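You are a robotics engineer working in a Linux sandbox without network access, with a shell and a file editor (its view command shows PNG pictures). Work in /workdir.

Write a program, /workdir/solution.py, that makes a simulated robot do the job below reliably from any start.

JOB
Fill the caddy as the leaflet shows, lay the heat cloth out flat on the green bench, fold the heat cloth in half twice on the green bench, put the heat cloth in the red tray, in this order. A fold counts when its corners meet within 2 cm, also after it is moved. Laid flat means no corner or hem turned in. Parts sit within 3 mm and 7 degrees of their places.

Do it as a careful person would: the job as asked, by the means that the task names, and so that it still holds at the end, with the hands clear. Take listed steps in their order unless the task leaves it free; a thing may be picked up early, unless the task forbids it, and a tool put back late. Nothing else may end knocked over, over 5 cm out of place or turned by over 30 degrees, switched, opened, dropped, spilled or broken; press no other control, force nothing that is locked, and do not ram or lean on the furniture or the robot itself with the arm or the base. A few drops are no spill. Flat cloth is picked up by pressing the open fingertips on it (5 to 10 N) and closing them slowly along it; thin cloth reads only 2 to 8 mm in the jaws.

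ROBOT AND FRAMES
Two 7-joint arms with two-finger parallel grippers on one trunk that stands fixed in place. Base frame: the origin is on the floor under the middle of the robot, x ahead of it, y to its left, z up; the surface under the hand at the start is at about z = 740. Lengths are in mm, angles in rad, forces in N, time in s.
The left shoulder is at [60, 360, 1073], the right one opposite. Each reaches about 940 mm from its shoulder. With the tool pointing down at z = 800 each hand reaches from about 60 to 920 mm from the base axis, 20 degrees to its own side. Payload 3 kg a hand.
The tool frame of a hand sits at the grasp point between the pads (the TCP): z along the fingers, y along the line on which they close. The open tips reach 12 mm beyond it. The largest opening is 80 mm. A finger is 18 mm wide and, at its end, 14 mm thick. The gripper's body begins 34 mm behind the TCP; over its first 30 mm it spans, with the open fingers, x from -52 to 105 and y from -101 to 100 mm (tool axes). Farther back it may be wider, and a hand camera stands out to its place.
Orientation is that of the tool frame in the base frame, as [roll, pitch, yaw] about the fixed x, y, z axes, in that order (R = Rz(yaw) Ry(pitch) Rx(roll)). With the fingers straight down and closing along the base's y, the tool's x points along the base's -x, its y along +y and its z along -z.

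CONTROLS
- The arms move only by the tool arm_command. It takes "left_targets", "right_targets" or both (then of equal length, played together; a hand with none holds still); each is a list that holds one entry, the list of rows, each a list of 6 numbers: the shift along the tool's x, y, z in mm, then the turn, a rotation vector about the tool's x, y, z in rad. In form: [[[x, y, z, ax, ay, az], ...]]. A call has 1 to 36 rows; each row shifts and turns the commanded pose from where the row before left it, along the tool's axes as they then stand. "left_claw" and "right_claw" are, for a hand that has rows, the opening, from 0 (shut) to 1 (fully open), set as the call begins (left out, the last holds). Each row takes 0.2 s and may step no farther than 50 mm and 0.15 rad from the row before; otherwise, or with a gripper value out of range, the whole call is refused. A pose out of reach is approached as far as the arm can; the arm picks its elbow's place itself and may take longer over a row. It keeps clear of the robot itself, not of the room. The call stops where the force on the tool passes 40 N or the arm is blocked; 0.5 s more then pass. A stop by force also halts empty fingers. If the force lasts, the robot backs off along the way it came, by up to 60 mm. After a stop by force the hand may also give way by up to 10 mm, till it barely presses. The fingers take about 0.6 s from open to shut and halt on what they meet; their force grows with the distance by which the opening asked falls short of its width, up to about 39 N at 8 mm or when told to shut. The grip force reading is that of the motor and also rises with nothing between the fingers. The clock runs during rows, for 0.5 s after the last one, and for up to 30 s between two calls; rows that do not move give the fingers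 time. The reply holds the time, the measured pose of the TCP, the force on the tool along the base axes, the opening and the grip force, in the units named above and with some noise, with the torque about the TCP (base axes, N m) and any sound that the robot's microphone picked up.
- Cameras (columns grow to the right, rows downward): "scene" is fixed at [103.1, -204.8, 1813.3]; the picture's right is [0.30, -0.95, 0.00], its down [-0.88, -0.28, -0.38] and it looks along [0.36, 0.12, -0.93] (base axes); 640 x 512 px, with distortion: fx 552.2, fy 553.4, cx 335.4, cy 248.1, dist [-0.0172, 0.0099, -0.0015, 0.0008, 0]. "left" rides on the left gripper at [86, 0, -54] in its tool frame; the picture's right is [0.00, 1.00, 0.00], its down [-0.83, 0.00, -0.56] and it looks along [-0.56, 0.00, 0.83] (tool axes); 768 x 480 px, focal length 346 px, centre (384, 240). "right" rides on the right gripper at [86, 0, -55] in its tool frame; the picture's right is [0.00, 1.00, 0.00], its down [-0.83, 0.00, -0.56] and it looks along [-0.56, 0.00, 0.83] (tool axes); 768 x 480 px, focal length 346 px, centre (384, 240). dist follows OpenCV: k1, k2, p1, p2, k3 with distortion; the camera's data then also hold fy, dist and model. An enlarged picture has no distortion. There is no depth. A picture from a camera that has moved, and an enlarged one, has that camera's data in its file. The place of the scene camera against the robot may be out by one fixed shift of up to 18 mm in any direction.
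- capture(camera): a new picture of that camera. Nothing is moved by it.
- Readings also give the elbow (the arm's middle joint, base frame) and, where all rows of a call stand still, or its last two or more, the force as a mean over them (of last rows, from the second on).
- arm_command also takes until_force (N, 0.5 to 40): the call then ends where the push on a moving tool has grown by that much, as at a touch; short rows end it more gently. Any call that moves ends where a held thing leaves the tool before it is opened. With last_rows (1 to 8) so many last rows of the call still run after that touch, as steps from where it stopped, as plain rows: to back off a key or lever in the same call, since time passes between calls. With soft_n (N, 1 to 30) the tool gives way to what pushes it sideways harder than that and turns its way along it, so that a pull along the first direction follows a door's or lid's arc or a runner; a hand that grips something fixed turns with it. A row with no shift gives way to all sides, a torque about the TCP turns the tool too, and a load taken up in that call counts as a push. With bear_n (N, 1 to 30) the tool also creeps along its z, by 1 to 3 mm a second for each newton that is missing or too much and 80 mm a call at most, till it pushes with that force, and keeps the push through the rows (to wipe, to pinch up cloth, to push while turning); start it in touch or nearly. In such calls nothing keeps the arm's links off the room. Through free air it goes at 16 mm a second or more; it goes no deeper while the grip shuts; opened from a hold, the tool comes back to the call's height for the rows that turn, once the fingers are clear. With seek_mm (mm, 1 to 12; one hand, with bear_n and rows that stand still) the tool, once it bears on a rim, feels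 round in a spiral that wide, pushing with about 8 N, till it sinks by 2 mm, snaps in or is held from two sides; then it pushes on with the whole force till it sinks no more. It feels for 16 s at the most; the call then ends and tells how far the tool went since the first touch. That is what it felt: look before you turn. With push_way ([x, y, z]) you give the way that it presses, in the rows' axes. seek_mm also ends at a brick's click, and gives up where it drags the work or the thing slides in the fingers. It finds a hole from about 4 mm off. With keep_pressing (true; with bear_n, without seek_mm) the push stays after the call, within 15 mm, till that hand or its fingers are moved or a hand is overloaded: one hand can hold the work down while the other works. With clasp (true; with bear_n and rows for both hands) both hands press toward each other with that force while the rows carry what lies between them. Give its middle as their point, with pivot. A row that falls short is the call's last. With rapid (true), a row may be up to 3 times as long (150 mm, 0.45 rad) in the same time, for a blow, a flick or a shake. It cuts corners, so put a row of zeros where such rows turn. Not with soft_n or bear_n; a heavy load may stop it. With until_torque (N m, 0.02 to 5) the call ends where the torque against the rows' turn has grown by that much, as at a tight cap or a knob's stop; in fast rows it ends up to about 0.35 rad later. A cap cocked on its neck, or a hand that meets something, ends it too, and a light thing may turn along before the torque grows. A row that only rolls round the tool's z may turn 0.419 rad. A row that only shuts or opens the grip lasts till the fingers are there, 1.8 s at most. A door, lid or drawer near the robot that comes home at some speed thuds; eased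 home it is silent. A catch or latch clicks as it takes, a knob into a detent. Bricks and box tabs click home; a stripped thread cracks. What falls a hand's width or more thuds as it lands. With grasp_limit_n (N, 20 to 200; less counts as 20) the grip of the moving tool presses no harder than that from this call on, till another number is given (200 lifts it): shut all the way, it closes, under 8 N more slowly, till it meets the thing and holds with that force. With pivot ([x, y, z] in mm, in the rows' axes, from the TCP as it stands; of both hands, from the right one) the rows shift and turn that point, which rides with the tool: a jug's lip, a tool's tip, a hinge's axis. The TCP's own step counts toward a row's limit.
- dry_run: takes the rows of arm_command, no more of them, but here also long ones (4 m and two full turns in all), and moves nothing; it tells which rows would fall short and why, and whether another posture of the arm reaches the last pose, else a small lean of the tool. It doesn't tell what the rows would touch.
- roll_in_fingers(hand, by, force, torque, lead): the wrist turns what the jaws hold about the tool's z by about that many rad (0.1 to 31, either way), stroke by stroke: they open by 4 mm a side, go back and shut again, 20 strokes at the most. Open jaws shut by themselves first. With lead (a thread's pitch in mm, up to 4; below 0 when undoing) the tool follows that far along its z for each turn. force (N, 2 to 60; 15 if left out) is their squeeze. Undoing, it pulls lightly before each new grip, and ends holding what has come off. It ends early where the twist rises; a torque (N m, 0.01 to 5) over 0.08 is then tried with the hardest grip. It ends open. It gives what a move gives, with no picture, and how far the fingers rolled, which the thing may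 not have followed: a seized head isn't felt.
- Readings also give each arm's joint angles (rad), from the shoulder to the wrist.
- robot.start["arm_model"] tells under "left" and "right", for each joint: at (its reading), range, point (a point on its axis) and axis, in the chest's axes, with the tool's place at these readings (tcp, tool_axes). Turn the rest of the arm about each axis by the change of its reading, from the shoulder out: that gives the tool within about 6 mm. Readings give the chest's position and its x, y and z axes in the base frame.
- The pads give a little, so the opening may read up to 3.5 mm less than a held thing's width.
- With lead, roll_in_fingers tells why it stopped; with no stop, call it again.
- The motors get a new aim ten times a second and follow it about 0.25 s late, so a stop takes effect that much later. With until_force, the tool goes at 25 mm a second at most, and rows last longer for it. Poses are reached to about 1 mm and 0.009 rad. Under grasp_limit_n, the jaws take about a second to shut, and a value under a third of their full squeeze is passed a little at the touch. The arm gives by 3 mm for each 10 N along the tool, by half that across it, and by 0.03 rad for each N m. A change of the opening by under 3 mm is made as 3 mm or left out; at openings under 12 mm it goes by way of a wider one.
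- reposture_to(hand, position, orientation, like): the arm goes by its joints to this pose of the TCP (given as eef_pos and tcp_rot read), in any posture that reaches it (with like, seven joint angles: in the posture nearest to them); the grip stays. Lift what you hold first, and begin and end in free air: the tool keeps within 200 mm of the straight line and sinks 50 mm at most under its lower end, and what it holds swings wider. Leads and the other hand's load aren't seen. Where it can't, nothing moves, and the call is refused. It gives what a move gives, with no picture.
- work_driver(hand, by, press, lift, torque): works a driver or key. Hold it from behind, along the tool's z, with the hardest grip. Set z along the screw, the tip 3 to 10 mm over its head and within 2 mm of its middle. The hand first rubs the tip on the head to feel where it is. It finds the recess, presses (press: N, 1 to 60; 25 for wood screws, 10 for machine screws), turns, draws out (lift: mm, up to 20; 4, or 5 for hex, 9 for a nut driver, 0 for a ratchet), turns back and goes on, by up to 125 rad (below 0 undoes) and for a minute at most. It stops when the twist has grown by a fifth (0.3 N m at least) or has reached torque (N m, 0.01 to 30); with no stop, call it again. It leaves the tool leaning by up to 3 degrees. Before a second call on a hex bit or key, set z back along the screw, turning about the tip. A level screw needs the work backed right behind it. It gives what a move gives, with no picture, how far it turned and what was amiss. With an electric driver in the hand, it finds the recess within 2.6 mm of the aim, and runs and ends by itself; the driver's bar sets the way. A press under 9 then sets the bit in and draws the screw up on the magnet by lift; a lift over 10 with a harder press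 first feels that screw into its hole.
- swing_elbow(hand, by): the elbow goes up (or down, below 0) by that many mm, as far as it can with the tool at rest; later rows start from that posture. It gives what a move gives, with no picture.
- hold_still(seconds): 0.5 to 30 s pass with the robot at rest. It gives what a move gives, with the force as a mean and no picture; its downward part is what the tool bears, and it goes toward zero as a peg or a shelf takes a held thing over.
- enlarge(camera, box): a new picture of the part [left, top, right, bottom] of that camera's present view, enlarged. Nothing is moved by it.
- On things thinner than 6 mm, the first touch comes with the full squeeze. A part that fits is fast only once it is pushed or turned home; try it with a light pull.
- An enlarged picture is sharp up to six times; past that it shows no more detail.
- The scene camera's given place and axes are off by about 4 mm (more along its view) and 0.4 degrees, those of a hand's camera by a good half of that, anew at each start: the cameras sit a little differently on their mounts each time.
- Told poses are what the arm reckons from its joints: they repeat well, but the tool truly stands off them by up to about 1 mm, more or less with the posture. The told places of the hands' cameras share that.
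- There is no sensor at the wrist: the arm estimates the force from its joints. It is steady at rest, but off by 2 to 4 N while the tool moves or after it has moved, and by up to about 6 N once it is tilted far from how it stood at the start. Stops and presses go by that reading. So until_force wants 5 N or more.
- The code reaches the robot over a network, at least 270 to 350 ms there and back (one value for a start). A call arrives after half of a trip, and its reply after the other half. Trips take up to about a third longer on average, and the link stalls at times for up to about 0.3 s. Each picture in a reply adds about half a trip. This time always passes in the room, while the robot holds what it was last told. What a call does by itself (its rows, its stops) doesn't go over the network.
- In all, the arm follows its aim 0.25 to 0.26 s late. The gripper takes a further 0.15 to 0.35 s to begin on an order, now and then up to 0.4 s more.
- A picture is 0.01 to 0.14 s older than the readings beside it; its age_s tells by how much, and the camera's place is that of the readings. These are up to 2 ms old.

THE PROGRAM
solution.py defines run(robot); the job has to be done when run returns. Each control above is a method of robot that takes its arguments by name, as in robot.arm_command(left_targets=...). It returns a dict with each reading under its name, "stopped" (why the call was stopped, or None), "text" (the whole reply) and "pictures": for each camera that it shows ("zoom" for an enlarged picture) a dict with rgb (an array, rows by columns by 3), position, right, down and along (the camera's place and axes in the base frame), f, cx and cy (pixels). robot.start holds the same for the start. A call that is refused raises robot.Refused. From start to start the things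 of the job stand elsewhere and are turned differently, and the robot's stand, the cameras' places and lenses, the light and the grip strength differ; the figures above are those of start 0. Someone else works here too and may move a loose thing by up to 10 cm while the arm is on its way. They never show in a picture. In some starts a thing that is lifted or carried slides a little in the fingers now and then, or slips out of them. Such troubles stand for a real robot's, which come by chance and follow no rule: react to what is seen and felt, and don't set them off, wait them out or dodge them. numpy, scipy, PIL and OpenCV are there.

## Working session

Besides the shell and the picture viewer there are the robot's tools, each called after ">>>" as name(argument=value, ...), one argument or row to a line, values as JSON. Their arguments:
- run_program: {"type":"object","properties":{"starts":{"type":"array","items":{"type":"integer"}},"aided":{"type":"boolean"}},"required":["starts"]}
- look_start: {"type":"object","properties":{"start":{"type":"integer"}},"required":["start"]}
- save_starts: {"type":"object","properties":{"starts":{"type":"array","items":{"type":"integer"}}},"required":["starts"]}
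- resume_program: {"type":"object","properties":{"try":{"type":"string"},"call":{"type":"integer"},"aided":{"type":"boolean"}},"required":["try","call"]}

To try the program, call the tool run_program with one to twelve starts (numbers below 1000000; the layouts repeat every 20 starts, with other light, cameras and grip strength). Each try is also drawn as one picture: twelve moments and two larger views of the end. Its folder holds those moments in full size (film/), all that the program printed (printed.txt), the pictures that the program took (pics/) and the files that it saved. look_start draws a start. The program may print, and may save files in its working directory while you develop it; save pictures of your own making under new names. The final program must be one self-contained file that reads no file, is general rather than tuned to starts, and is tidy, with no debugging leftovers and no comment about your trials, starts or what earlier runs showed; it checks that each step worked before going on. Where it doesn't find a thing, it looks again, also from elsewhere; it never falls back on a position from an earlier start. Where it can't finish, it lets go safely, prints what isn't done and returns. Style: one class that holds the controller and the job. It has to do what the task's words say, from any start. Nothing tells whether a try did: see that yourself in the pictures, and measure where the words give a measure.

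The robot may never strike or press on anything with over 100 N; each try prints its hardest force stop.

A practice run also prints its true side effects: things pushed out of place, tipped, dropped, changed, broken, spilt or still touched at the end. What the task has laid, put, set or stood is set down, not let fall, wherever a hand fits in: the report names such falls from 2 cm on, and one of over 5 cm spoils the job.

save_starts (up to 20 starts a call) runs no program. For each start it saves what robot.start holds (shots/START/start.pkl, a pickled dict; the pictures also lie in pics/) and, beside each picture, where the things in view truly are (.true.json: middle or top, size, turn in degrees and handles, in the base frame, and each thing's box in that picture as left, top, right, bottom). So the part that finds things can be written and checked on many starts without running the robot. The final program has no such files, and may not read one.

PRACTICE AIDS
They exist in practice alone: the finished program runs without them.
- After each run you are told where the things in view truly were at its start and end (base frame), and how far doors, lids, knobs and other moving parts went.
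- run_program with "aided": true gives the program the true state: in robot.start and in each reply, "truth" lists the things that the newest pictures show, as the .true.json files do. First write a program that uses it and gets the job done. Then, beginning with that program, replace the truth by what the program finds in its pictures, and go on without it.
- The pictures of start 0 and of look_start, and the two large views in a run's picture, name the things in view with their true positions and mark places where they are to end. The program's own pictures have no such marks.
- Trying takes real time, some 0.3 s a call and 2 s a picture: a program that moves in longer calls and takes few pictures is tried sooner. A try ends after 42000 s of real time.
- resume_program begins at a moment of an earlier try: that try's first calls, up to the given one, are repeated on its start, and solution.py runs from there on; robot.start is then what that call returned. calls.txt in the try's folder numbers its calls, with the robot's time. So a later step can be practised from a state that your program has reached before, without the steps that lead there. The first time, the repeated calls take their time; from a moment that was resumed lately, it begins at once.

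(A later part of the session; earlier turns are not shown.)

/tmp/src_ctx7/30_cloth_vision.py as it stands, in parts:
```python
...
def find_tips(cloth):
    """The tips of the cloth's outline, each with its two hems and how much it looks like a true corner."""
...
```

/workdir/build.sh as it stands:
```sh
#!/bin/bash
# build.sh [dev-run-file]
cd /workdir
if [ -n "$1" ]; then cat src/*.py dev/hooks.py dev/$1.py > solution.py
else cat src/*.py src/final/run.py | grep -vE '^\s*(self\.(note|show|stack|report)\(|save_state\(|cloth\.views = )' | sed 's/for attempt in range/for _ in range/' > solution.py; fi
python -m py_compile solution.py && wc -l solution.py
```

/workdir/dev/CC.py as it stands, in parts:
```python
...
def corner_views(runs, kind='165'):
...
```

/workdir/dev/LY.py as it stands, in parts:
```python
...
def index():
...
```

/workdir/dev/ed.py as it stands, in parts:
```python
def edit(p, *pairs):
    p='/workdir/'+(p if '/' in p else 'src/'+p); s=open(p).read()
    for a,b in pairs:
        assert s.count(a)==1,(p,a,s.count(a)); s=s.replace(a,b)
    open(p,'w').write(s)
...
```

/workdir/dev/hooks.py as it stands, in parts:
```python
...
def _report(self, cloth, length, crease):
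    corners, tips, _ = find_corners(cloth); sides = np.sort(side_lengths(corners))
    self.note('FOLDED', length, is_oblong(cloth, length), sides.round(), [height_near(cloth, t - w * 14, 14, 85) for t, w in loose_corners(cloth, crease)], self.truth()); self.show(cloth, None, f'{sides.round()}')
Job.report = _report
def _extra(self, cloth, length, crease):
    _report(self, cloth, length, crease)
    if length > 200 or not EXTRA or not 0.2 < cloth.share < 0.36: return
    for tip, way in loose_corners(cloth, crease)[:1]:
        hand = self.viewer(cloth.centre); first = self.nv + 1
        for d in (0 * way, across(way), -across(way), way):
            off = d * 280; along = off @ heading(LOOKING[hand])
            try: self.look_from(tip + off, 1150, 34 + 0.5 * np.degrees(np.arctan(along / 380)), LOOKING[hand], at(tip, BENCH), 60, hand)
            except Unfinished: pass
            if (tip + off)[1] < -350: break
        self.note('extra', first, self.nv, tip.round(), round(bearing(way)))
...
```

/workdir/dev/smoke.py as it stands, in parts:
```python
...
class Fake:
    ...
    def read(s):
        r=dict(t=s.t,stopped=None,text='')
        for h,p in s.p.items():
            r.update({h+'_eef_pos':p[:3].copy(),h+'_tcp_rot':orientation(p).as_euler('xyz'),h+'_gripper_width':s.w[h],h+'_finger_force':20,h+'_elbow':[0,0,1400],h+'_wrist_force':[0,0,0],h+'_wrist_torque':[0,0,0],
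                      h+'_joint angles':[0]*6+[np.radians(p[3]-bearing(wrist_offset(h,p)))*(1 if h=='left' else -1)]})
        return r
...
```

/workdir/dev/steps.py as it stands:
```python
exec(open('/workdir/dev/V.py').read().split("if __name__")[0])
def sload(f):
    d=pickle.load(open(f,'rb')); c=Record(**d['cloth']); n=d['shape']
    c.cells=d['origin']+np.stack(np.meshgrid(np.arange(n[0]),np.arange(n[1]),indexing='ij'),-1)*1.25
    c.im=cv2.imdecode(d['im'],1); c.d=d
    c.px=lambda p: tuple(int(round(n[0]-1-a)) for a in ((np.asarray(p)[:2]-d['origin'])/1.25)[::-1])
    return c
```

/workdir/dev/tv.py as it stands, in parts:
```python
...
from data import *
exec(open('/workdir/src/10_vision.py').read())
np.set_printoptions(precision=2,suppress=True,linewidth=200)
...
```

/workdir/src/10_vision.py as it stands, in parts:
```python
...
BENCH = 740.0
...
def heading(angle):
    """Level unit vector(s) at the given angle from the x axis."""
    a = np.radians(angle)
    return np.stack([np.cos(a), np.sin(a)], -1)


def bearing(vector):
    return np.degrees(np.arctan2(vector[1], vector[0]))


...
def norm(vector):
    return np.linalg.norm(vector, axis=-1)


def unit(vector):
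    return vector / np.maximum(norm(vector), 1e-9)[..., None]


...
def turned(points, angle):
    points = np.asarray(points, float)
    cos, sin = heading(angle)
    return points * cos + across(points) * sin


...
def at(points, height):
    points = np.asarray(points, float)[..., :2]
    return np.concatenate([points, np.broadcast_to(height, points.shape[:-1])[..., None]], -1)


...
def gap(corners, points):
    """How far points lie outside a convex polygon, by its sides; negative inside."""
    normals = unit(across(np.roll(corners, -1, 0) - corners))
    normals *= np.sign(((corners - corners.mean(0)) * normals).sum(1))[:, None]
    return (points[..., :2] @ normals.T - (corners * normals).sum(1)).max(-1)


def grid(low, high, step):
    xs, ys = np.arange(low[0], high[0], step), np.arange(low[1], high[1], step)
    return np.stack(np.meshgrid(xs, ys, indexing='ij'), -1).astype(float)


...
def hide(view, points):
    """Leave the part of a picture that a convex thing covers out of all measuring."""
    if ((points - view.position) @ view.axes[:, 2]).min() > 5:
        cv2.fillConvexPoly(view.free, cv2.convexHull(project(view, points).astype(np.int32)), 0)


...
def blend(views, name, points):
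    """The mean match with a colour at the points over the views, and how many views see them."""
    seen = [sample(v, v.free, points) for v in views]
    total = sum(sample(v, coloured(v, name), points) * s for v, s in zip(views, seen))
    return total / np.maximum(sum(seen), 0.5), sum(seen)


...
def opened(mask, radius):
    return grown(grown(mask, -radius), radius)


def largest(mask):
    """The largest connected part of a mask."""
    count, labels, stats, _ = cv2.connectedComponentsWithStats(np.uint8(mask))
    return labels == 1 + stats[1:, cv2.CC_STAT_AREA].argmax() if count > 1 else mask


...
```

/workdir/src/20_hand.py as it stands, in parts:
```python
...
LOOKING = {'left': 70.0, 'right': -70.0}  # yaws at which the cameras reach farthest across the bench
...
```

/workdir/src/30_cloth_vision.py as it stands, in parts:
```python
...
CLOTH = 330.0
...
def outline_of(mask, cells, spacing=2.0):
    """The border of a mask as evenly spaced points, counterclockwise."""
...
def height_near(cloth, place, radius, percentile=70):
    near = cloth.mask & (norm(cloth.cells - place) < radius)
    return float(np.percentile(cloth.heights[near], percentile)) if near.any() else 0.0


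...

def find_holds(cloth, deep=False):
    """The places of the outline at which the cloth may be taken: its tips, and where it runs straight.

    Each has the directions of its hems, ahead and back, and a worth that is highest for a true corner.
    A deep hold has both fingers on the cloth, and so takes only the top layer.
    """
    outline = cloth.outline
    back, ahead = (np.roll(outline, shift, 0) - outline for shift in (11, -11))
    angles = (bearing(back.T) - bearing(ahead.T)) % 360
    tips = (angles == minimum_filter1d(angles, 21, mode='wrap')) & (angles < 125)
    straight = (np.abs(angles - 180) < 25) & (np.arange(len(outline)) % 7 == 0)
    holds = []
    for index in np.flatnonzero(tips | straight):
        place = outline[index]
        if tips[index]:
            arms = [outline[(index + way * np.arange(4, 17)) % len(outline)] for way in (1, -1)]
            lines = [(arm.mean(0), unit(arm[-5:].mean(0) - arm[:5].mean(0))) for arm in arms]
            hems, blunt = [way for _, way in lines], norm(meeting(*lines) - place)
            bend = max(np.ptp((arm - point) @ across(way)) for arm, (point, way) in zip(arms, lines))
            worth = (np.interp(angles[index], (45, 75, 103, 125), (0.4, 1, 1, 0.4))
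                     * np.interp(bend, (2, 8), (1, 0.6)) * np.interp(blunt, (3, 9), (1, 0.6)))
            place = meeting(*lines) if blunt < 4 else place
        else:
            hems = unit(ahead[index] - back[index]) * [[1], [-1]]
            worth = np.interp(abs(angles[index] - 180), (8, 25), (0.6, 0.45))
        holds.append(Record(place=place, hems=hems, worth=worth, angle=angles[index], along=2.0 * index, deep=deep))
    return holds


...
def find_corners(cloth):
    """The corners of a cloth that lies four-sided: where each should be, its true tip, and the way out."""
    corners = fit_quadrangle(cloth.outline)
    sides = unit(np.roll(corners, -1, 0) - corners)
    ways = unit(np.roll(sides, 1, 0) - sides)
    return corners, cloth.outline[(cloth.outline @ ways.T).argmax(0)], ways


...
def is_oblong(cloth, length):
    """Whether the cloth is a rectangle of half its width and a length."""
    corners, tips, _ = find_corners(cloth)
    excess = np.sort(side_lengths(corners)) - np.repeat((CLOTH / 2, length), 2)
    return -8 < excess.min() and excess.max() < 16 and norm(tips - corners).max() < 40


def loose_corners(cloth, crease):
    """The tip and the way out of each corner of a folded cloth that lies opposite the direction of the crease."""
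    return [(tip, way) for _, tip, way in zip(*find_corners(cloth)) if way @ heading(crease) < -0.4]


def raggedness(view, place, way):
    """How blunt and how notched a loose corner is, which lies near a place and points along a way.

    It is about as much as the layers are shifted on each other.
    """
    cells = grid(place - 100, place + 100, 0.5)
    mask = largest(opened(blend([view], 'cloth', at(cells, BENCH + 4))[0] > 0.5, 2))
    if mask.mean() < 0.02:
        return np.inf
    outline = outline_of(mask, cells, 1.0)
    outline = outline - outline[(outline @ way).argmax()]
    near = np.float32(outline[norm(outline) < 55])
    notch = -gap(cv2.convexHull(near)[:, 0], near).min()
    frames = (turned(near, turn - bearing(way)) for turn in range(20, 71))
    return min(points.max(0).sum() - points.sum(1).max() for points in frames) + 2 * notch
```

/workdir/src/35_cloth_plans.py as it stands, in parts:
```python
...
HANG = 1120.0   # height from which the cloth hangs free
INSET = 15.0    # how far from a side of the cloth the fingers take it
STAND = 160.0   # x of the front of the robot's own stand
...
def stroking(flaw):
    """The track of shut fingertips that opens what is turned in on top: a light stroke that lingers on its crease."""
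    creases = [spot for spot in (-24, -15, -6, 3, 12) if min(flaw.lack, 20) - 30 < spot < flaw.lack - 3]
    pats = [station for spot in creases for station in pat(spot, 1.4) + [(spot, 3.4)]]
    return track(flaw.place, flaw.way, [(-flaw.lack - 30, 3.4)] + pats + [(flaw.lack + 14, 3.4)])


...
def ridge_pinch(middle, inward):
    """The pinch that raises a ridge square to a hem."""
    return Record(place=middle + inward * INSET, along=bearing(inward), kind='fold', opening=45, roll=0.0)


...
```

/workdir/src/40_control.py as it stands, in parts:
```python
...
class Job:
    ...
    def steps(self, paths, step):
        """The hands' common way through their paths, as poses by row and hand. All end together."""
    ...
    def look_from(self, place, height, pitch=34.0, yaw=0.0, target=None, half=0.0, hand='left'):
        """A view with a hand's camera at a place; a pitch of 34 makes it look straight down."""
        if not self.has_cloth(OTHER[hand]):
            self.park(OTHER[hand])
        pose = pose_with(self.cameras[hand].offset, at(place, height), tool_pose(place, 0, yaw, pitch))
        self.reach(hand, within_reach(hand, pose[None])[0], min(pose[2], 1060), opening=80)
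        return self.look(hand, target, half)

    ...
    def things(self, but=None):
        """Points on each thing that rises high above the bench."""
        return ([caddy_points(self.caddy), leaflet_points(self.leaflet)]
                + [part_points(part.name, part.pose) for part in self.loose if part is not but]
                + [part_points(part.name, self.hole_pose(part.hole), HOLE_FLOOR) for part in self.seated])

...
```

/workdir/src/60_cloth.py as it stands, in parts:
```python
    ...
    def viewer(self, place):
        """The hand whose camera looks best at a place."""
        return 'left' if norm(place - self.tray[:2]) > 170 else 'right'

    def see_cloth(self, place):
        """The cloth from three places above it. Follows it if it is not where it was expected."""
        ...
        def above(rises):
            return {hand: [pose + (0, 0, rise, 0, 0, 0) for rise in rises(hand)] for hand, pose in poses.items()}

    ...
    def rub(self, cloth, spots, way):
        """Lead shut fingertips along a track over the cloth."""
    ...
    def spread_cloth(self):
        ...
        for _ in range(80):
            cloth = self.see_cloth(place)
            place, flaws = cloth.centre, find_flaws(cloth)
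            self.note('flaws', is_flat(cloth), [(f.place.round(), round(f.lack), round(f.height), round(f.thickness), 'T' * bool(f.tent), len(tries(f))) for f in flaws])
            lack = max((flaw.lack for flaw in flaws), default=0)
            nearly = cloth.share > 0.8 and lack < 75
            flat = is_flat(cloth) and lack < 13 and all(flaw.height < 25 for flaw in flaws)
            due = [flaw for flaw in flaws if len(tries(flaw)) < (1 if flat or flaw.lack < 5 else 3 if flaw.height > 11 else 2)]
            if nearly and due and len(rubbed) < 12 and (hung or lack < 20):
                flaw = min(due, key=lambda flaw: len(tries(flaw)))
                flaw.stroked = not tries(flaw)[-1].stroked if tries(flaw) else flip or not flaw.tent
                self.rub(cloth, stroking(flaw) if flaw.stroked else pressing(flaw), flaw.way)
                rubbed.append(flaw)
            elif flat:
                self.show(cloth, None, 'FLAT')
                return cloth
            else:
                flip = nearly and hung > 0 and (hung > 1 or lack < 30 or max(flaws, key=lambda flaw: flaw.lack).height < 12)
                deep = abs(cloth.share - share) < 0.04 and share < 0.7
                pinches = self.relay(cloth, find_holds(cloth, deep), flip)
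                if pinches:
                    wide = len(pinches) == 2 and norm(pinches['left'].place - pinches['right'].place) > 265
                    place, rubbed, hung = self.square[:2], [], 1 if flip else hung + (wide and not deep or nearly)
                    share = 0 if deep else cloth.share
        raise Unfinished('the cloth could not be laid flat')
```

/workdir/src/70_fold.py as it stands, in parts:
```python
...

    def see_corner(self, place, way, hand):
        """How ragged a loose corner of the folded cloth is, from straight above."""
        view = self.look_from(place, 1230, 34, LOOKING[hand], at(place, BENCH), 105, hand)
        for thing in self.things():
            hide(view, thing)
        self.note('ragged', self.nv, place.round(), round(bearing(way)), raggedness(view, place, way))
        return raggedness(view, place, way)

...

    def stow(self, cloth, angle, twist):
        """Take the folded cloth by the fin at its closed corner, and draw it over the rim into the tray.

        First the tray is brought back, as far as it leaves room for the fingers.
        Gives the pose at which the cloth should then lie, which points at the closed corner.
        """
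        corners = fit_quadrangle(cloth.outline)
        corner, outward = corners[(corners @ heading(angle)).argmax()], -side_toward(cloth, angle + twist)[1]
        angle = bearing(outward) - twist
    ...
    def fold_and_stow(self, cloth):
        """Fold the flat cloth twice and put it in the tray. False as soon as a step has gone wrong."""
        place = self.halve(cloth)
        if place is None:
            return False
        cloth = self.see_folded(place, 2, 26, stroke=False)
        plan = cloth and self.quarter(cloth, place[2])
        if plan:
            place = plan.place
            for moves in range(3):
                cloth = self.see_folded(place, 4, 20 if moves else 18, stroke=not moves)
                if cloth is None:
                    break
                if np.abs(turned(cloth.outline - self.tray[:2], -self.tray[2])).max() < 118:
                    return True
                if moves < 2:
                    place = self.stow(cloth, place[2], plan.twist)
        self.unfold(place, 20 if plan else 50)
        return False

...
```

View /workdir/v/m.png

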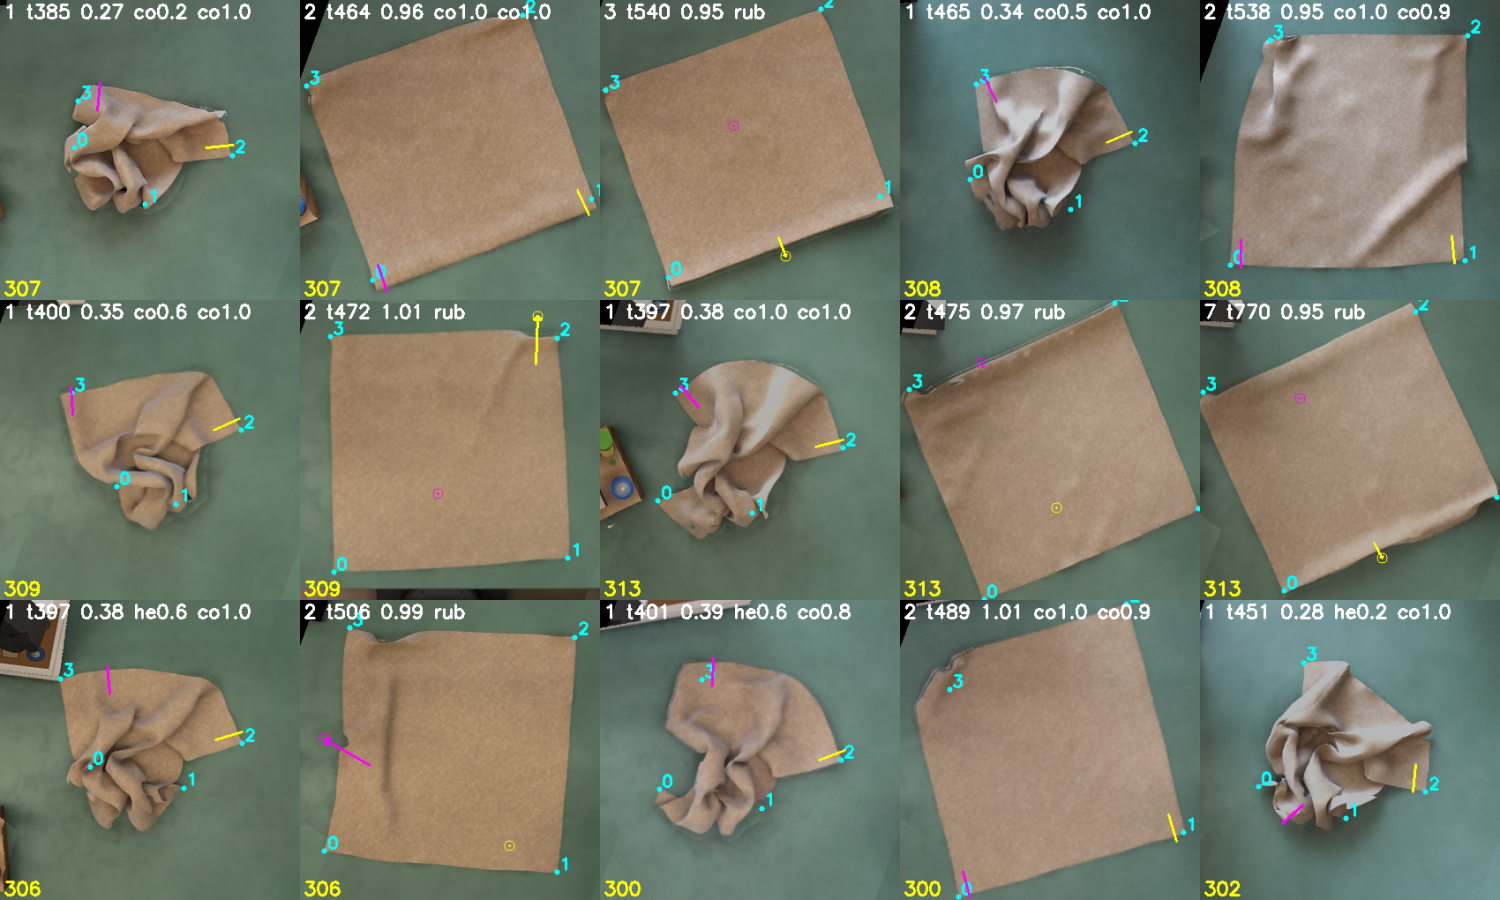

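```bash
cd /workdir && cat dev/ed.py && python - <<'E'
exec(open('/workdir/dev/ed.py').read())
import re
def rep(f,a,b):
    p='/workdir/src/'+f; s=open(p).read(); assert s.count(a)==1,(f,a,s.count(a)); open(p,'w').write(s.replace(a,b))
rep('35_cloth_plans.py',"INSET = 15.0    # how far from a side of the cloth the fingers take it","INSET = 25.0    # how far from a corner the fingers take a hem")
rep('35_cloth_plans.py',"place=middle + inward * INSET,","place=middle + inward * 15,")
rep('60_cloth.py',"norm(pinches['left'].place - pinches['right'].place) > 265","norm(pinches['left'].place - pinches['right'].place) > 245")
rep('60_cloth.py',"(hung or lack < 20)","(hung or flat)")
rep('60_cloth.py',"hung + (wide and not deep or nearly)","hung + (wide and not deep and cloth.share > 0.45 or nearly)")
rep('30_cloth_vision.py','''    outline = cloth.outline
    back, ahead = (np.roll(outline, shift, 0) - outline for shift in (11, -11))
    angles = (bearing(back.T) - bearing(ahead.T)) % 360
    tips = (angles == minimum_filter1d(angles, 21, mode='wrap')) & (angles < 125)
''','''    outline = cloth.outline
    angles, tips = find_tips(outline, 11, 125)
''')
rep('30_cloth_vision.py',"hems = unit(ahead[index] - back[index]) * [[1], [-1]]","hems = unit(outline[(index + 11) % len(outline)] - outline[index - 11]) * [[1], [-1]]")
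rep('30_cloth_vision.py','''def find_holds(''','''def find_tips(outline, reach, widest):
    """The inner angle at each point of an outline, over so many points to either side, and a mask of its tips."""
    back, ahead = (np.roll(outline, shift, 0) - outline for shift in (reach, -reach))
    angles = (bearing(back.T) - bearing(ahead.T)) % 360
    return angles, (angles == minimum_filter1d(angles, 2 * reach - 1, mode='wrap')) & (angles < widest)


def find_holds(''')
s=open('/workdir/src/30_cloth_vision.py').read(); i=s.index('def loose_corners')
s=s[:i]+'''def loose_corners(cloth, crease):
    """The corners of a folded cloth that lie opposite the direction of the crease: their tips, ways out and heights."""
    return [Record(place=tip, way=way, height=height_near(cloth, tip - way * 14, 14, 85))
            for _, tip, way in zip(*find_corners(cloth)) if way @ heading(crease) < -0.4]


def raggedness(view, corner, floor):
    """About how far the layers of a loose corner are apart, over a floor at a height.

    It shows in how blunt and how notched the corner is, and in the span of the tips that stick out of it.
    """
    cells = grid(corner.place - 100, corner.place + 100, 0.5)
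    mask = largest(opened(blend([view], 'cloth', at(cells, BENCH + 4))[0] > 0.5, 1))
    if mask.mean() < 0.02:
        return np.inf
    outline = outline_of(mask, cells, 1.0)
    outline = outline - outline[(outline @ corner.way).argmax()]
    near = np.float32(outline[norm(outline) < 55])
    notch = -gap(cv2.convexHull(near)[:, 0], near).min()
    frames = (turned(near, turn - bearing(corner.way)) for turn in range(20, 71))
    blunt = min(points.max(0).sum() - points.sum(1).max() for points in frames)
    tips = outline[find_tips(outline, 4, 140)[1] & (norm(outline) < 45)]
    return max(blunt + 2 * notch, np.hypot(norm(tips[:, None] - tips).max(initial=0), corner.height - floor - 2))
'''
open('/workdir/src/30_cloth_vision.py','w').write(s)
s=open('/workdir/src/70_fold.py').read(); i=s.index('    def see_corner'); j=s.index('    def stow(')
s=s[:i]+'''    def in_tray(self, points):
        return np.abs(turned(points - self.tray[:2], -self.tray[2])).max() < 118

    def see_corner(self, corner, hand):
        """How ragged a loose corner of the folded cloth is, from straight above."""
        view = self.look_from(corner.place, 1230, 34, LOOKING[hand], at(corner.place, BENCH), 105, hand)
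        for thing in self.things():
            hide(view, thing)
        self.note('ragged', self.nv, corner.place.round(), round(bearing(corner.way)), raggedness(view, corner, 4 * self.in_tray(corner.place)), corner.height)
        return raggedness(view, corner, 4 * self.in_tray(corner.place))

    def see_folded(self, place, layers, most, stroke=True):
        """The cloth that lies at a pose in so many layers, or None if a loose corner is more ragged than the most.

        Loose corners that stand up are first stroked down.
        """
        cloth = self.see_cloth(place[:2])
        self.report(cloth, 2 * CLOTH / layers, place[2])
        if not is_oblong(cloth, 2 * CLOTH / layers):
            return None
        corners = loose_corners(cloth, place[2])
        curls = [corner for corner in corners if stroke and corner.height > 12]
        for curl in curls:
            flaw = Record(place=curl.place - curl.way * 8, way=curl.way, lack=12)
            self.rub(cloth, stroking(flaw) + (0, 0, layers - 1), curl.way)
        if curls:
            return self.see_folded(place, layers, most, False)
        return cloth if all(self.see_corner(corner, self.viewer(place[:2])) < most for corner in corners) else None

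'''+s[j:]
open('/workdir/src/70_fold.py','w').write(s)
rep('70_fold.py',"self.see_folded(place, 4, 20 if moves else 18, stroke=not moves)","self.see_folded(place, 4, 20, stroke=not moves)")
rep('70_fold.py',"if np.abs(turned(cloth.outline - self.tray[:2], -self.tray[2])).max() < 118:","if self.in_tray(cloth.outline):")
p='/workdir/dev/hooks.py'; s=open(p).read()
s=s.replace("[height_near(cloth, t - w * 14, 14, 85) for t, w in loose_corners(cloth, crease)]","[c.height for c in loose_corners(cloth, crease)]")
s=s[:s.index('def _extra')]
open(p,'w').write(s)
E
grep -n INSET src/*.py; ./build.sh run_all; B=run_all Q=1 timeout 500 python dev/smoke.py $(cat dev/layout_runs.txt) 2>&1 | tail -25 | cut -c1-200
```

```text
def edit(p, *pairs):
    p='/workdir/'+(p if '/' in p else 'src/'+p); s=open(p).read()
    for a,b in pairs:
        assert s.count(a)==1,(p,a,s.count(a)); s=s.replace(a,b)
    open(p,'w').write(s)
def between(p, a, b, new):
    p='/workdir/'+(p if '/' in p else 'src/'+p); s=open(p).read(); i=s.index(a); j=s.index(b,i+1) if b else len(s)
    open(p,'w').write(s[:i]+new+s[j:])
src/35_cloth_plans.py:8:INSET = 25.0    # how far from a corner the fingers take a hem
src/35_cloth_plans.py:19:    place = hold.place + hem * (hold.angle < 125) * (INSET + max(90 - hold.angle, 0) / 3)
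src/35_cloth_plans.py:372:    spots = {hand: np.array([(-1, y), (1, y)]) * (CLOTH / 2 - INSET) for hand, y in (('left', 1), ('right', -1))}
src/60_cloth.py:151:        loose = self.move(swing(middle, HANG, CLOTH - 2 * INSET + 8), step=2.5, until_force=6)
2460 solution.py
2460 solution.py
start240 [ 437. -486.    0.] sq [ 490. -190.   20.] half [510. -70.  18.] q (array([ 552., -322.,  200.]), 45, ('r', 22, array([ 752., -588.]), -173)) [  -6.  -45. -134.] [90, 41, 0] 3.1
start221 [ 542. -435.    0.] sq [530.  10.   0.] half [490. -70. 178.] q (array([ 617., -168.,  -70.]), -45, ('r', 22, array([260., -40.]), -185)) [  -5.   -4. -135.] [90, 0, 0] 3.0
start242 [ 590. -336.    0.] sq [570.   0.   0.] half [530. -70. 178.] q (array([667., -99., -70.]), -45, ('r', 22, array([310.,  29.]), -184)) [  -4.  -26. -136.] [90, 21, 0] 3.2
start243 [ 440. -333.    0.] sq [520. -60.   0.] half [490. -70.  -2.] q (array([ 555., -169.,  200.]), 45, ('r', 22, array([ 755., -435.]), -174)) [  -6.  -45. -134.] [90, 41, 0] 3.7
start244 [ 539. -438.    0.] sq [ 540. -190.    5.] half [ 570. -150.    3.] q (array([ 617., -171.,  -70.]), -45, ('r', 22, array([260., -43.]), -184)) [  -5.   -5. -135.] [90, 0, 0] 3.4
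start205 [ 539. -384.    0.] sq [ 530. -130.    5.] half [ 570. -150.  -15.] q (array([ 624., -161.,  -65.]), -45, ('r', 22, array([265., -44.]), -174)) [  -5.  -38. -135.] [90, 34, 0] 4.9
start226 [ 488. -381.    0.] sq [ 530. -130.    5.] half [530. -90.   3.] q (array([ 572., -114.,  -70.]), -45, ('r', 22, array([218.,  14.]), -188)) [  -5.   -5. -135.] [90, 0, 0] 3.8
start247 [ 440. -432.    0.] sq [ 520. -150.   15.] half [ 510. -150.   13.] q (array([ 555., -268.,  200.]), 45, ('r', 22, array([ 755., -534.]), -173)) [  -6.  -45. -134.] [90, 41, 0] 3.7
start208 [ 539. -282.    0.] sq [550. -20.   0.] half [490. -10. 178.] q (array([622., -15., -70.]), -45, ('r', 22, array([265., 113.]), -188)) [  -6.   -4. -135.] [90, 0, 0] 3.7
start209 [ 587. -336.    0.] sq [570.   0.   0.] half [530. -70. 178.] q (array([667., -99., -70.]), -45, ('r', 22, array([310.,  29.]), -184)) [  -5.  -25. -135.] [90, 21, 0] 3.0
start230 [ 437. -384.    0.] sq [ 530. -110.    0.] half [510. -90.  -2.] q (array([ 552., -220.,  200.]), 45, ('r', 22, array([ 752., -486.]), -174)) [  -6.  -45. -134.] [90, 41, 0] 3.0
start231 [ 491. -333.    0.] sq [530. -70.   0.] half [510. -70.  -2.] q (array([567., -66., -70.]), -45, ('r', 22, array([215.,  62.]), -188)) [  -5.   -5. -135.] [90, 0, 0] 3.6
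start252 [ 491. -336.    0.] sq [ 460. -110.    0.] half [490. -70.  -2.] q (array([562., -99., -70.]), -45, ('r', 22, array([212.,  29.]), -186)) [  -6.  -25. -134.] [90, 21, 0] 4.2
start233 [ 440. -435.    0.] sq [ 480. -140.   20.] half [ 510. -150.   18.] q (array([ 555., -271.,  200.]), 45, ('r', 22, array([ 755., -537.]), -173)) [  -6.  -45. -134.] [90, 41, 0] 4.6
start234 [ 542. -387.    0.] sq [530. -80.   0.] half [490. -70. 178.] q (array([ 622., -120.,  -70.]), -45, ('r', 22, array([265.,   8.]), -188)) [  -4.   -5. -135.] [90, 0, 0] 2.7
start235 [ 440. -333.    0.] sq [520. -90.   0.] half [510. -70.  -2.] q (array([ 555., -169.,  200.]), 45, ('r', 22, array([ 755., -435.]), -174)) [  -6.  -45. -134.] [90, 41, 0] 3.7
start176 [ 542. -384.    0.] sq [ 530. -100.    0.] half [ 490. -110.  178.] q (array([ 617., -117.,  -70.]), -45, ('r', 22, array([260.,  11.]), -188)) [  -5.   -4. -135.] [90, 0, 0] 2.7
start257 [ 542. -384.    0.] sq [ 540. -150.    0.] half [ 550. -150.   -2.] q (array([ 620., -165.,  -60.]), -45, ('r', 22, array([260., -59.]), -169)) [  -4.  -41. -135.] [90, 36, 0] 4.0
start258 [ 491. -336.    0.] sq [ 510. -110.    0.] half [510. -90.  -2.] q (array([562., -99., -70.]), -45, ('r', 22, array([212.,  29.]), -186)) [  -6.  -25. -134.] [90, 21, 0] 3.4
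start259 [ 590. -384.    0.] sq [580.   0.   0.] half [530. -70. 178.] q (array([ 672., -147.,  -70.]), -45, ('r', 22, array([315., -19.]), -185)) [  -5.  -26. -135.] [90, 21, 0] 2.7
```

```bash
cd /workdir && cat > /tmp/t.py <<'E'
exec(open('/workdir/dev/CC.py').read().rsplit("if __name__",1)[0])
for kind in ('330','165'):
  print([(n[-3:],round(sorted(norm(a-b) for a,b in combinations(X,2))[1 if kind=='330' else 5]),round(raggedness(v,Record(place=p,way=w,height=8),0))) for n,v,p,w,rg,X in corner_views(['152'],kind)])
exec(open('/workdir/dev/steps.py').read())
c=sload('/workdir/runs/152_start300/steps/01.pkl'); print(len(find_holds(c)))
E
python /tmp/t.py; grep -H "FOLDED 330" runs/152_start*/log.txt | sed 's/runs.152_start//; s/.log.txt//' | cut -c1-120
```

```text
[('300', 6, 6), ('300', 6, 9), ('301', 6, 6), ('301', 6, 11), ('302', 13, 6), ('302', 13, 6), ('303', 9, 8), ('303', 9, 6), ('306', 8, 6), ('306', 8, 6), ('307', 13, 18), ('307', 13, 9), ('307', 13, 11), ('307', 13, 8), ('309', 13, 6), ('309', 13, 6), ('310', 8, 8), ('310', 8, 11), ('313', 13, 9), ('313', 13, 6)]
[('300', 12, 14), ('300', 10, 9), ('301', 9, 9), ('301', 7, 6), ('302', 21, 15), ('302', 20, 16), ('303', 24, 24), ('303', 31, 30), ('306', 5, 6), ('306', 7, 6), ('307', 19, 13), ('307', 17, 13), ('313', 17, 15), ('313', 18, 19)]
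52
300:[617] FOLDED 330.0 True [169. 171. 337. 343.] [6.0, 6.0] ('', [5, 6])
301:[660] FOLDED 330.0 True [168. 169. 330. 340.] [6.0, 9.0] ('', [3, 6])
302:[1806] FOLDED 330.0 True [160. 170. 332. 340.] [13.0, 13.0] ('', [12, 13])
303:[800] FOLDED 330.0 True [169. 170. 335. 340.] [12.0, 9.0] ('', [4, 9])
306:[1069] FOLDED 330.0 True [168. 170. 336. 341.] [10.0, 7.0] ('', [6, 8])
307:[1209] FOLDED 330.0 True [168. 169. 337. 344.] [10.0, 10.0] ('', [9, 13])
307:[1825] FOLDED 330.0 True [169. 169. 334. 339.] [7.0, 12.0] ('', [9, 13])
308:[1777] FOLDED 330.0 False [164. 170. 337. 346.] [12.100006103515625, 5.0] ('', [14, 21])
309:[1190] FOLDED 330.0 True [168. 170. 337. 339.] [12.0, 11.0] ('', [9, 13])
310:[1029] FOLDED 330.0 True [169. 171. 338. 340.] [9.0, 9.0] ('', [4, 8])
313:[1560] FOLDED 330.0 True [168. 168. 337. 340.] [14.0, 39.0] ('', [7, 13])
```

```bash
cd /workdir && python - <<'E'
exec(open('/workdir/dev/ed.py').read())
edit('30_cloth_vision.py',("height=height_near(cloth, tip - way * 14, 14, 85))","height=min(height_near(cloth, tip - way * 14, 14, 85), 20))"))
E
./build.sh run_all
```

```text
2460 solution.py
```

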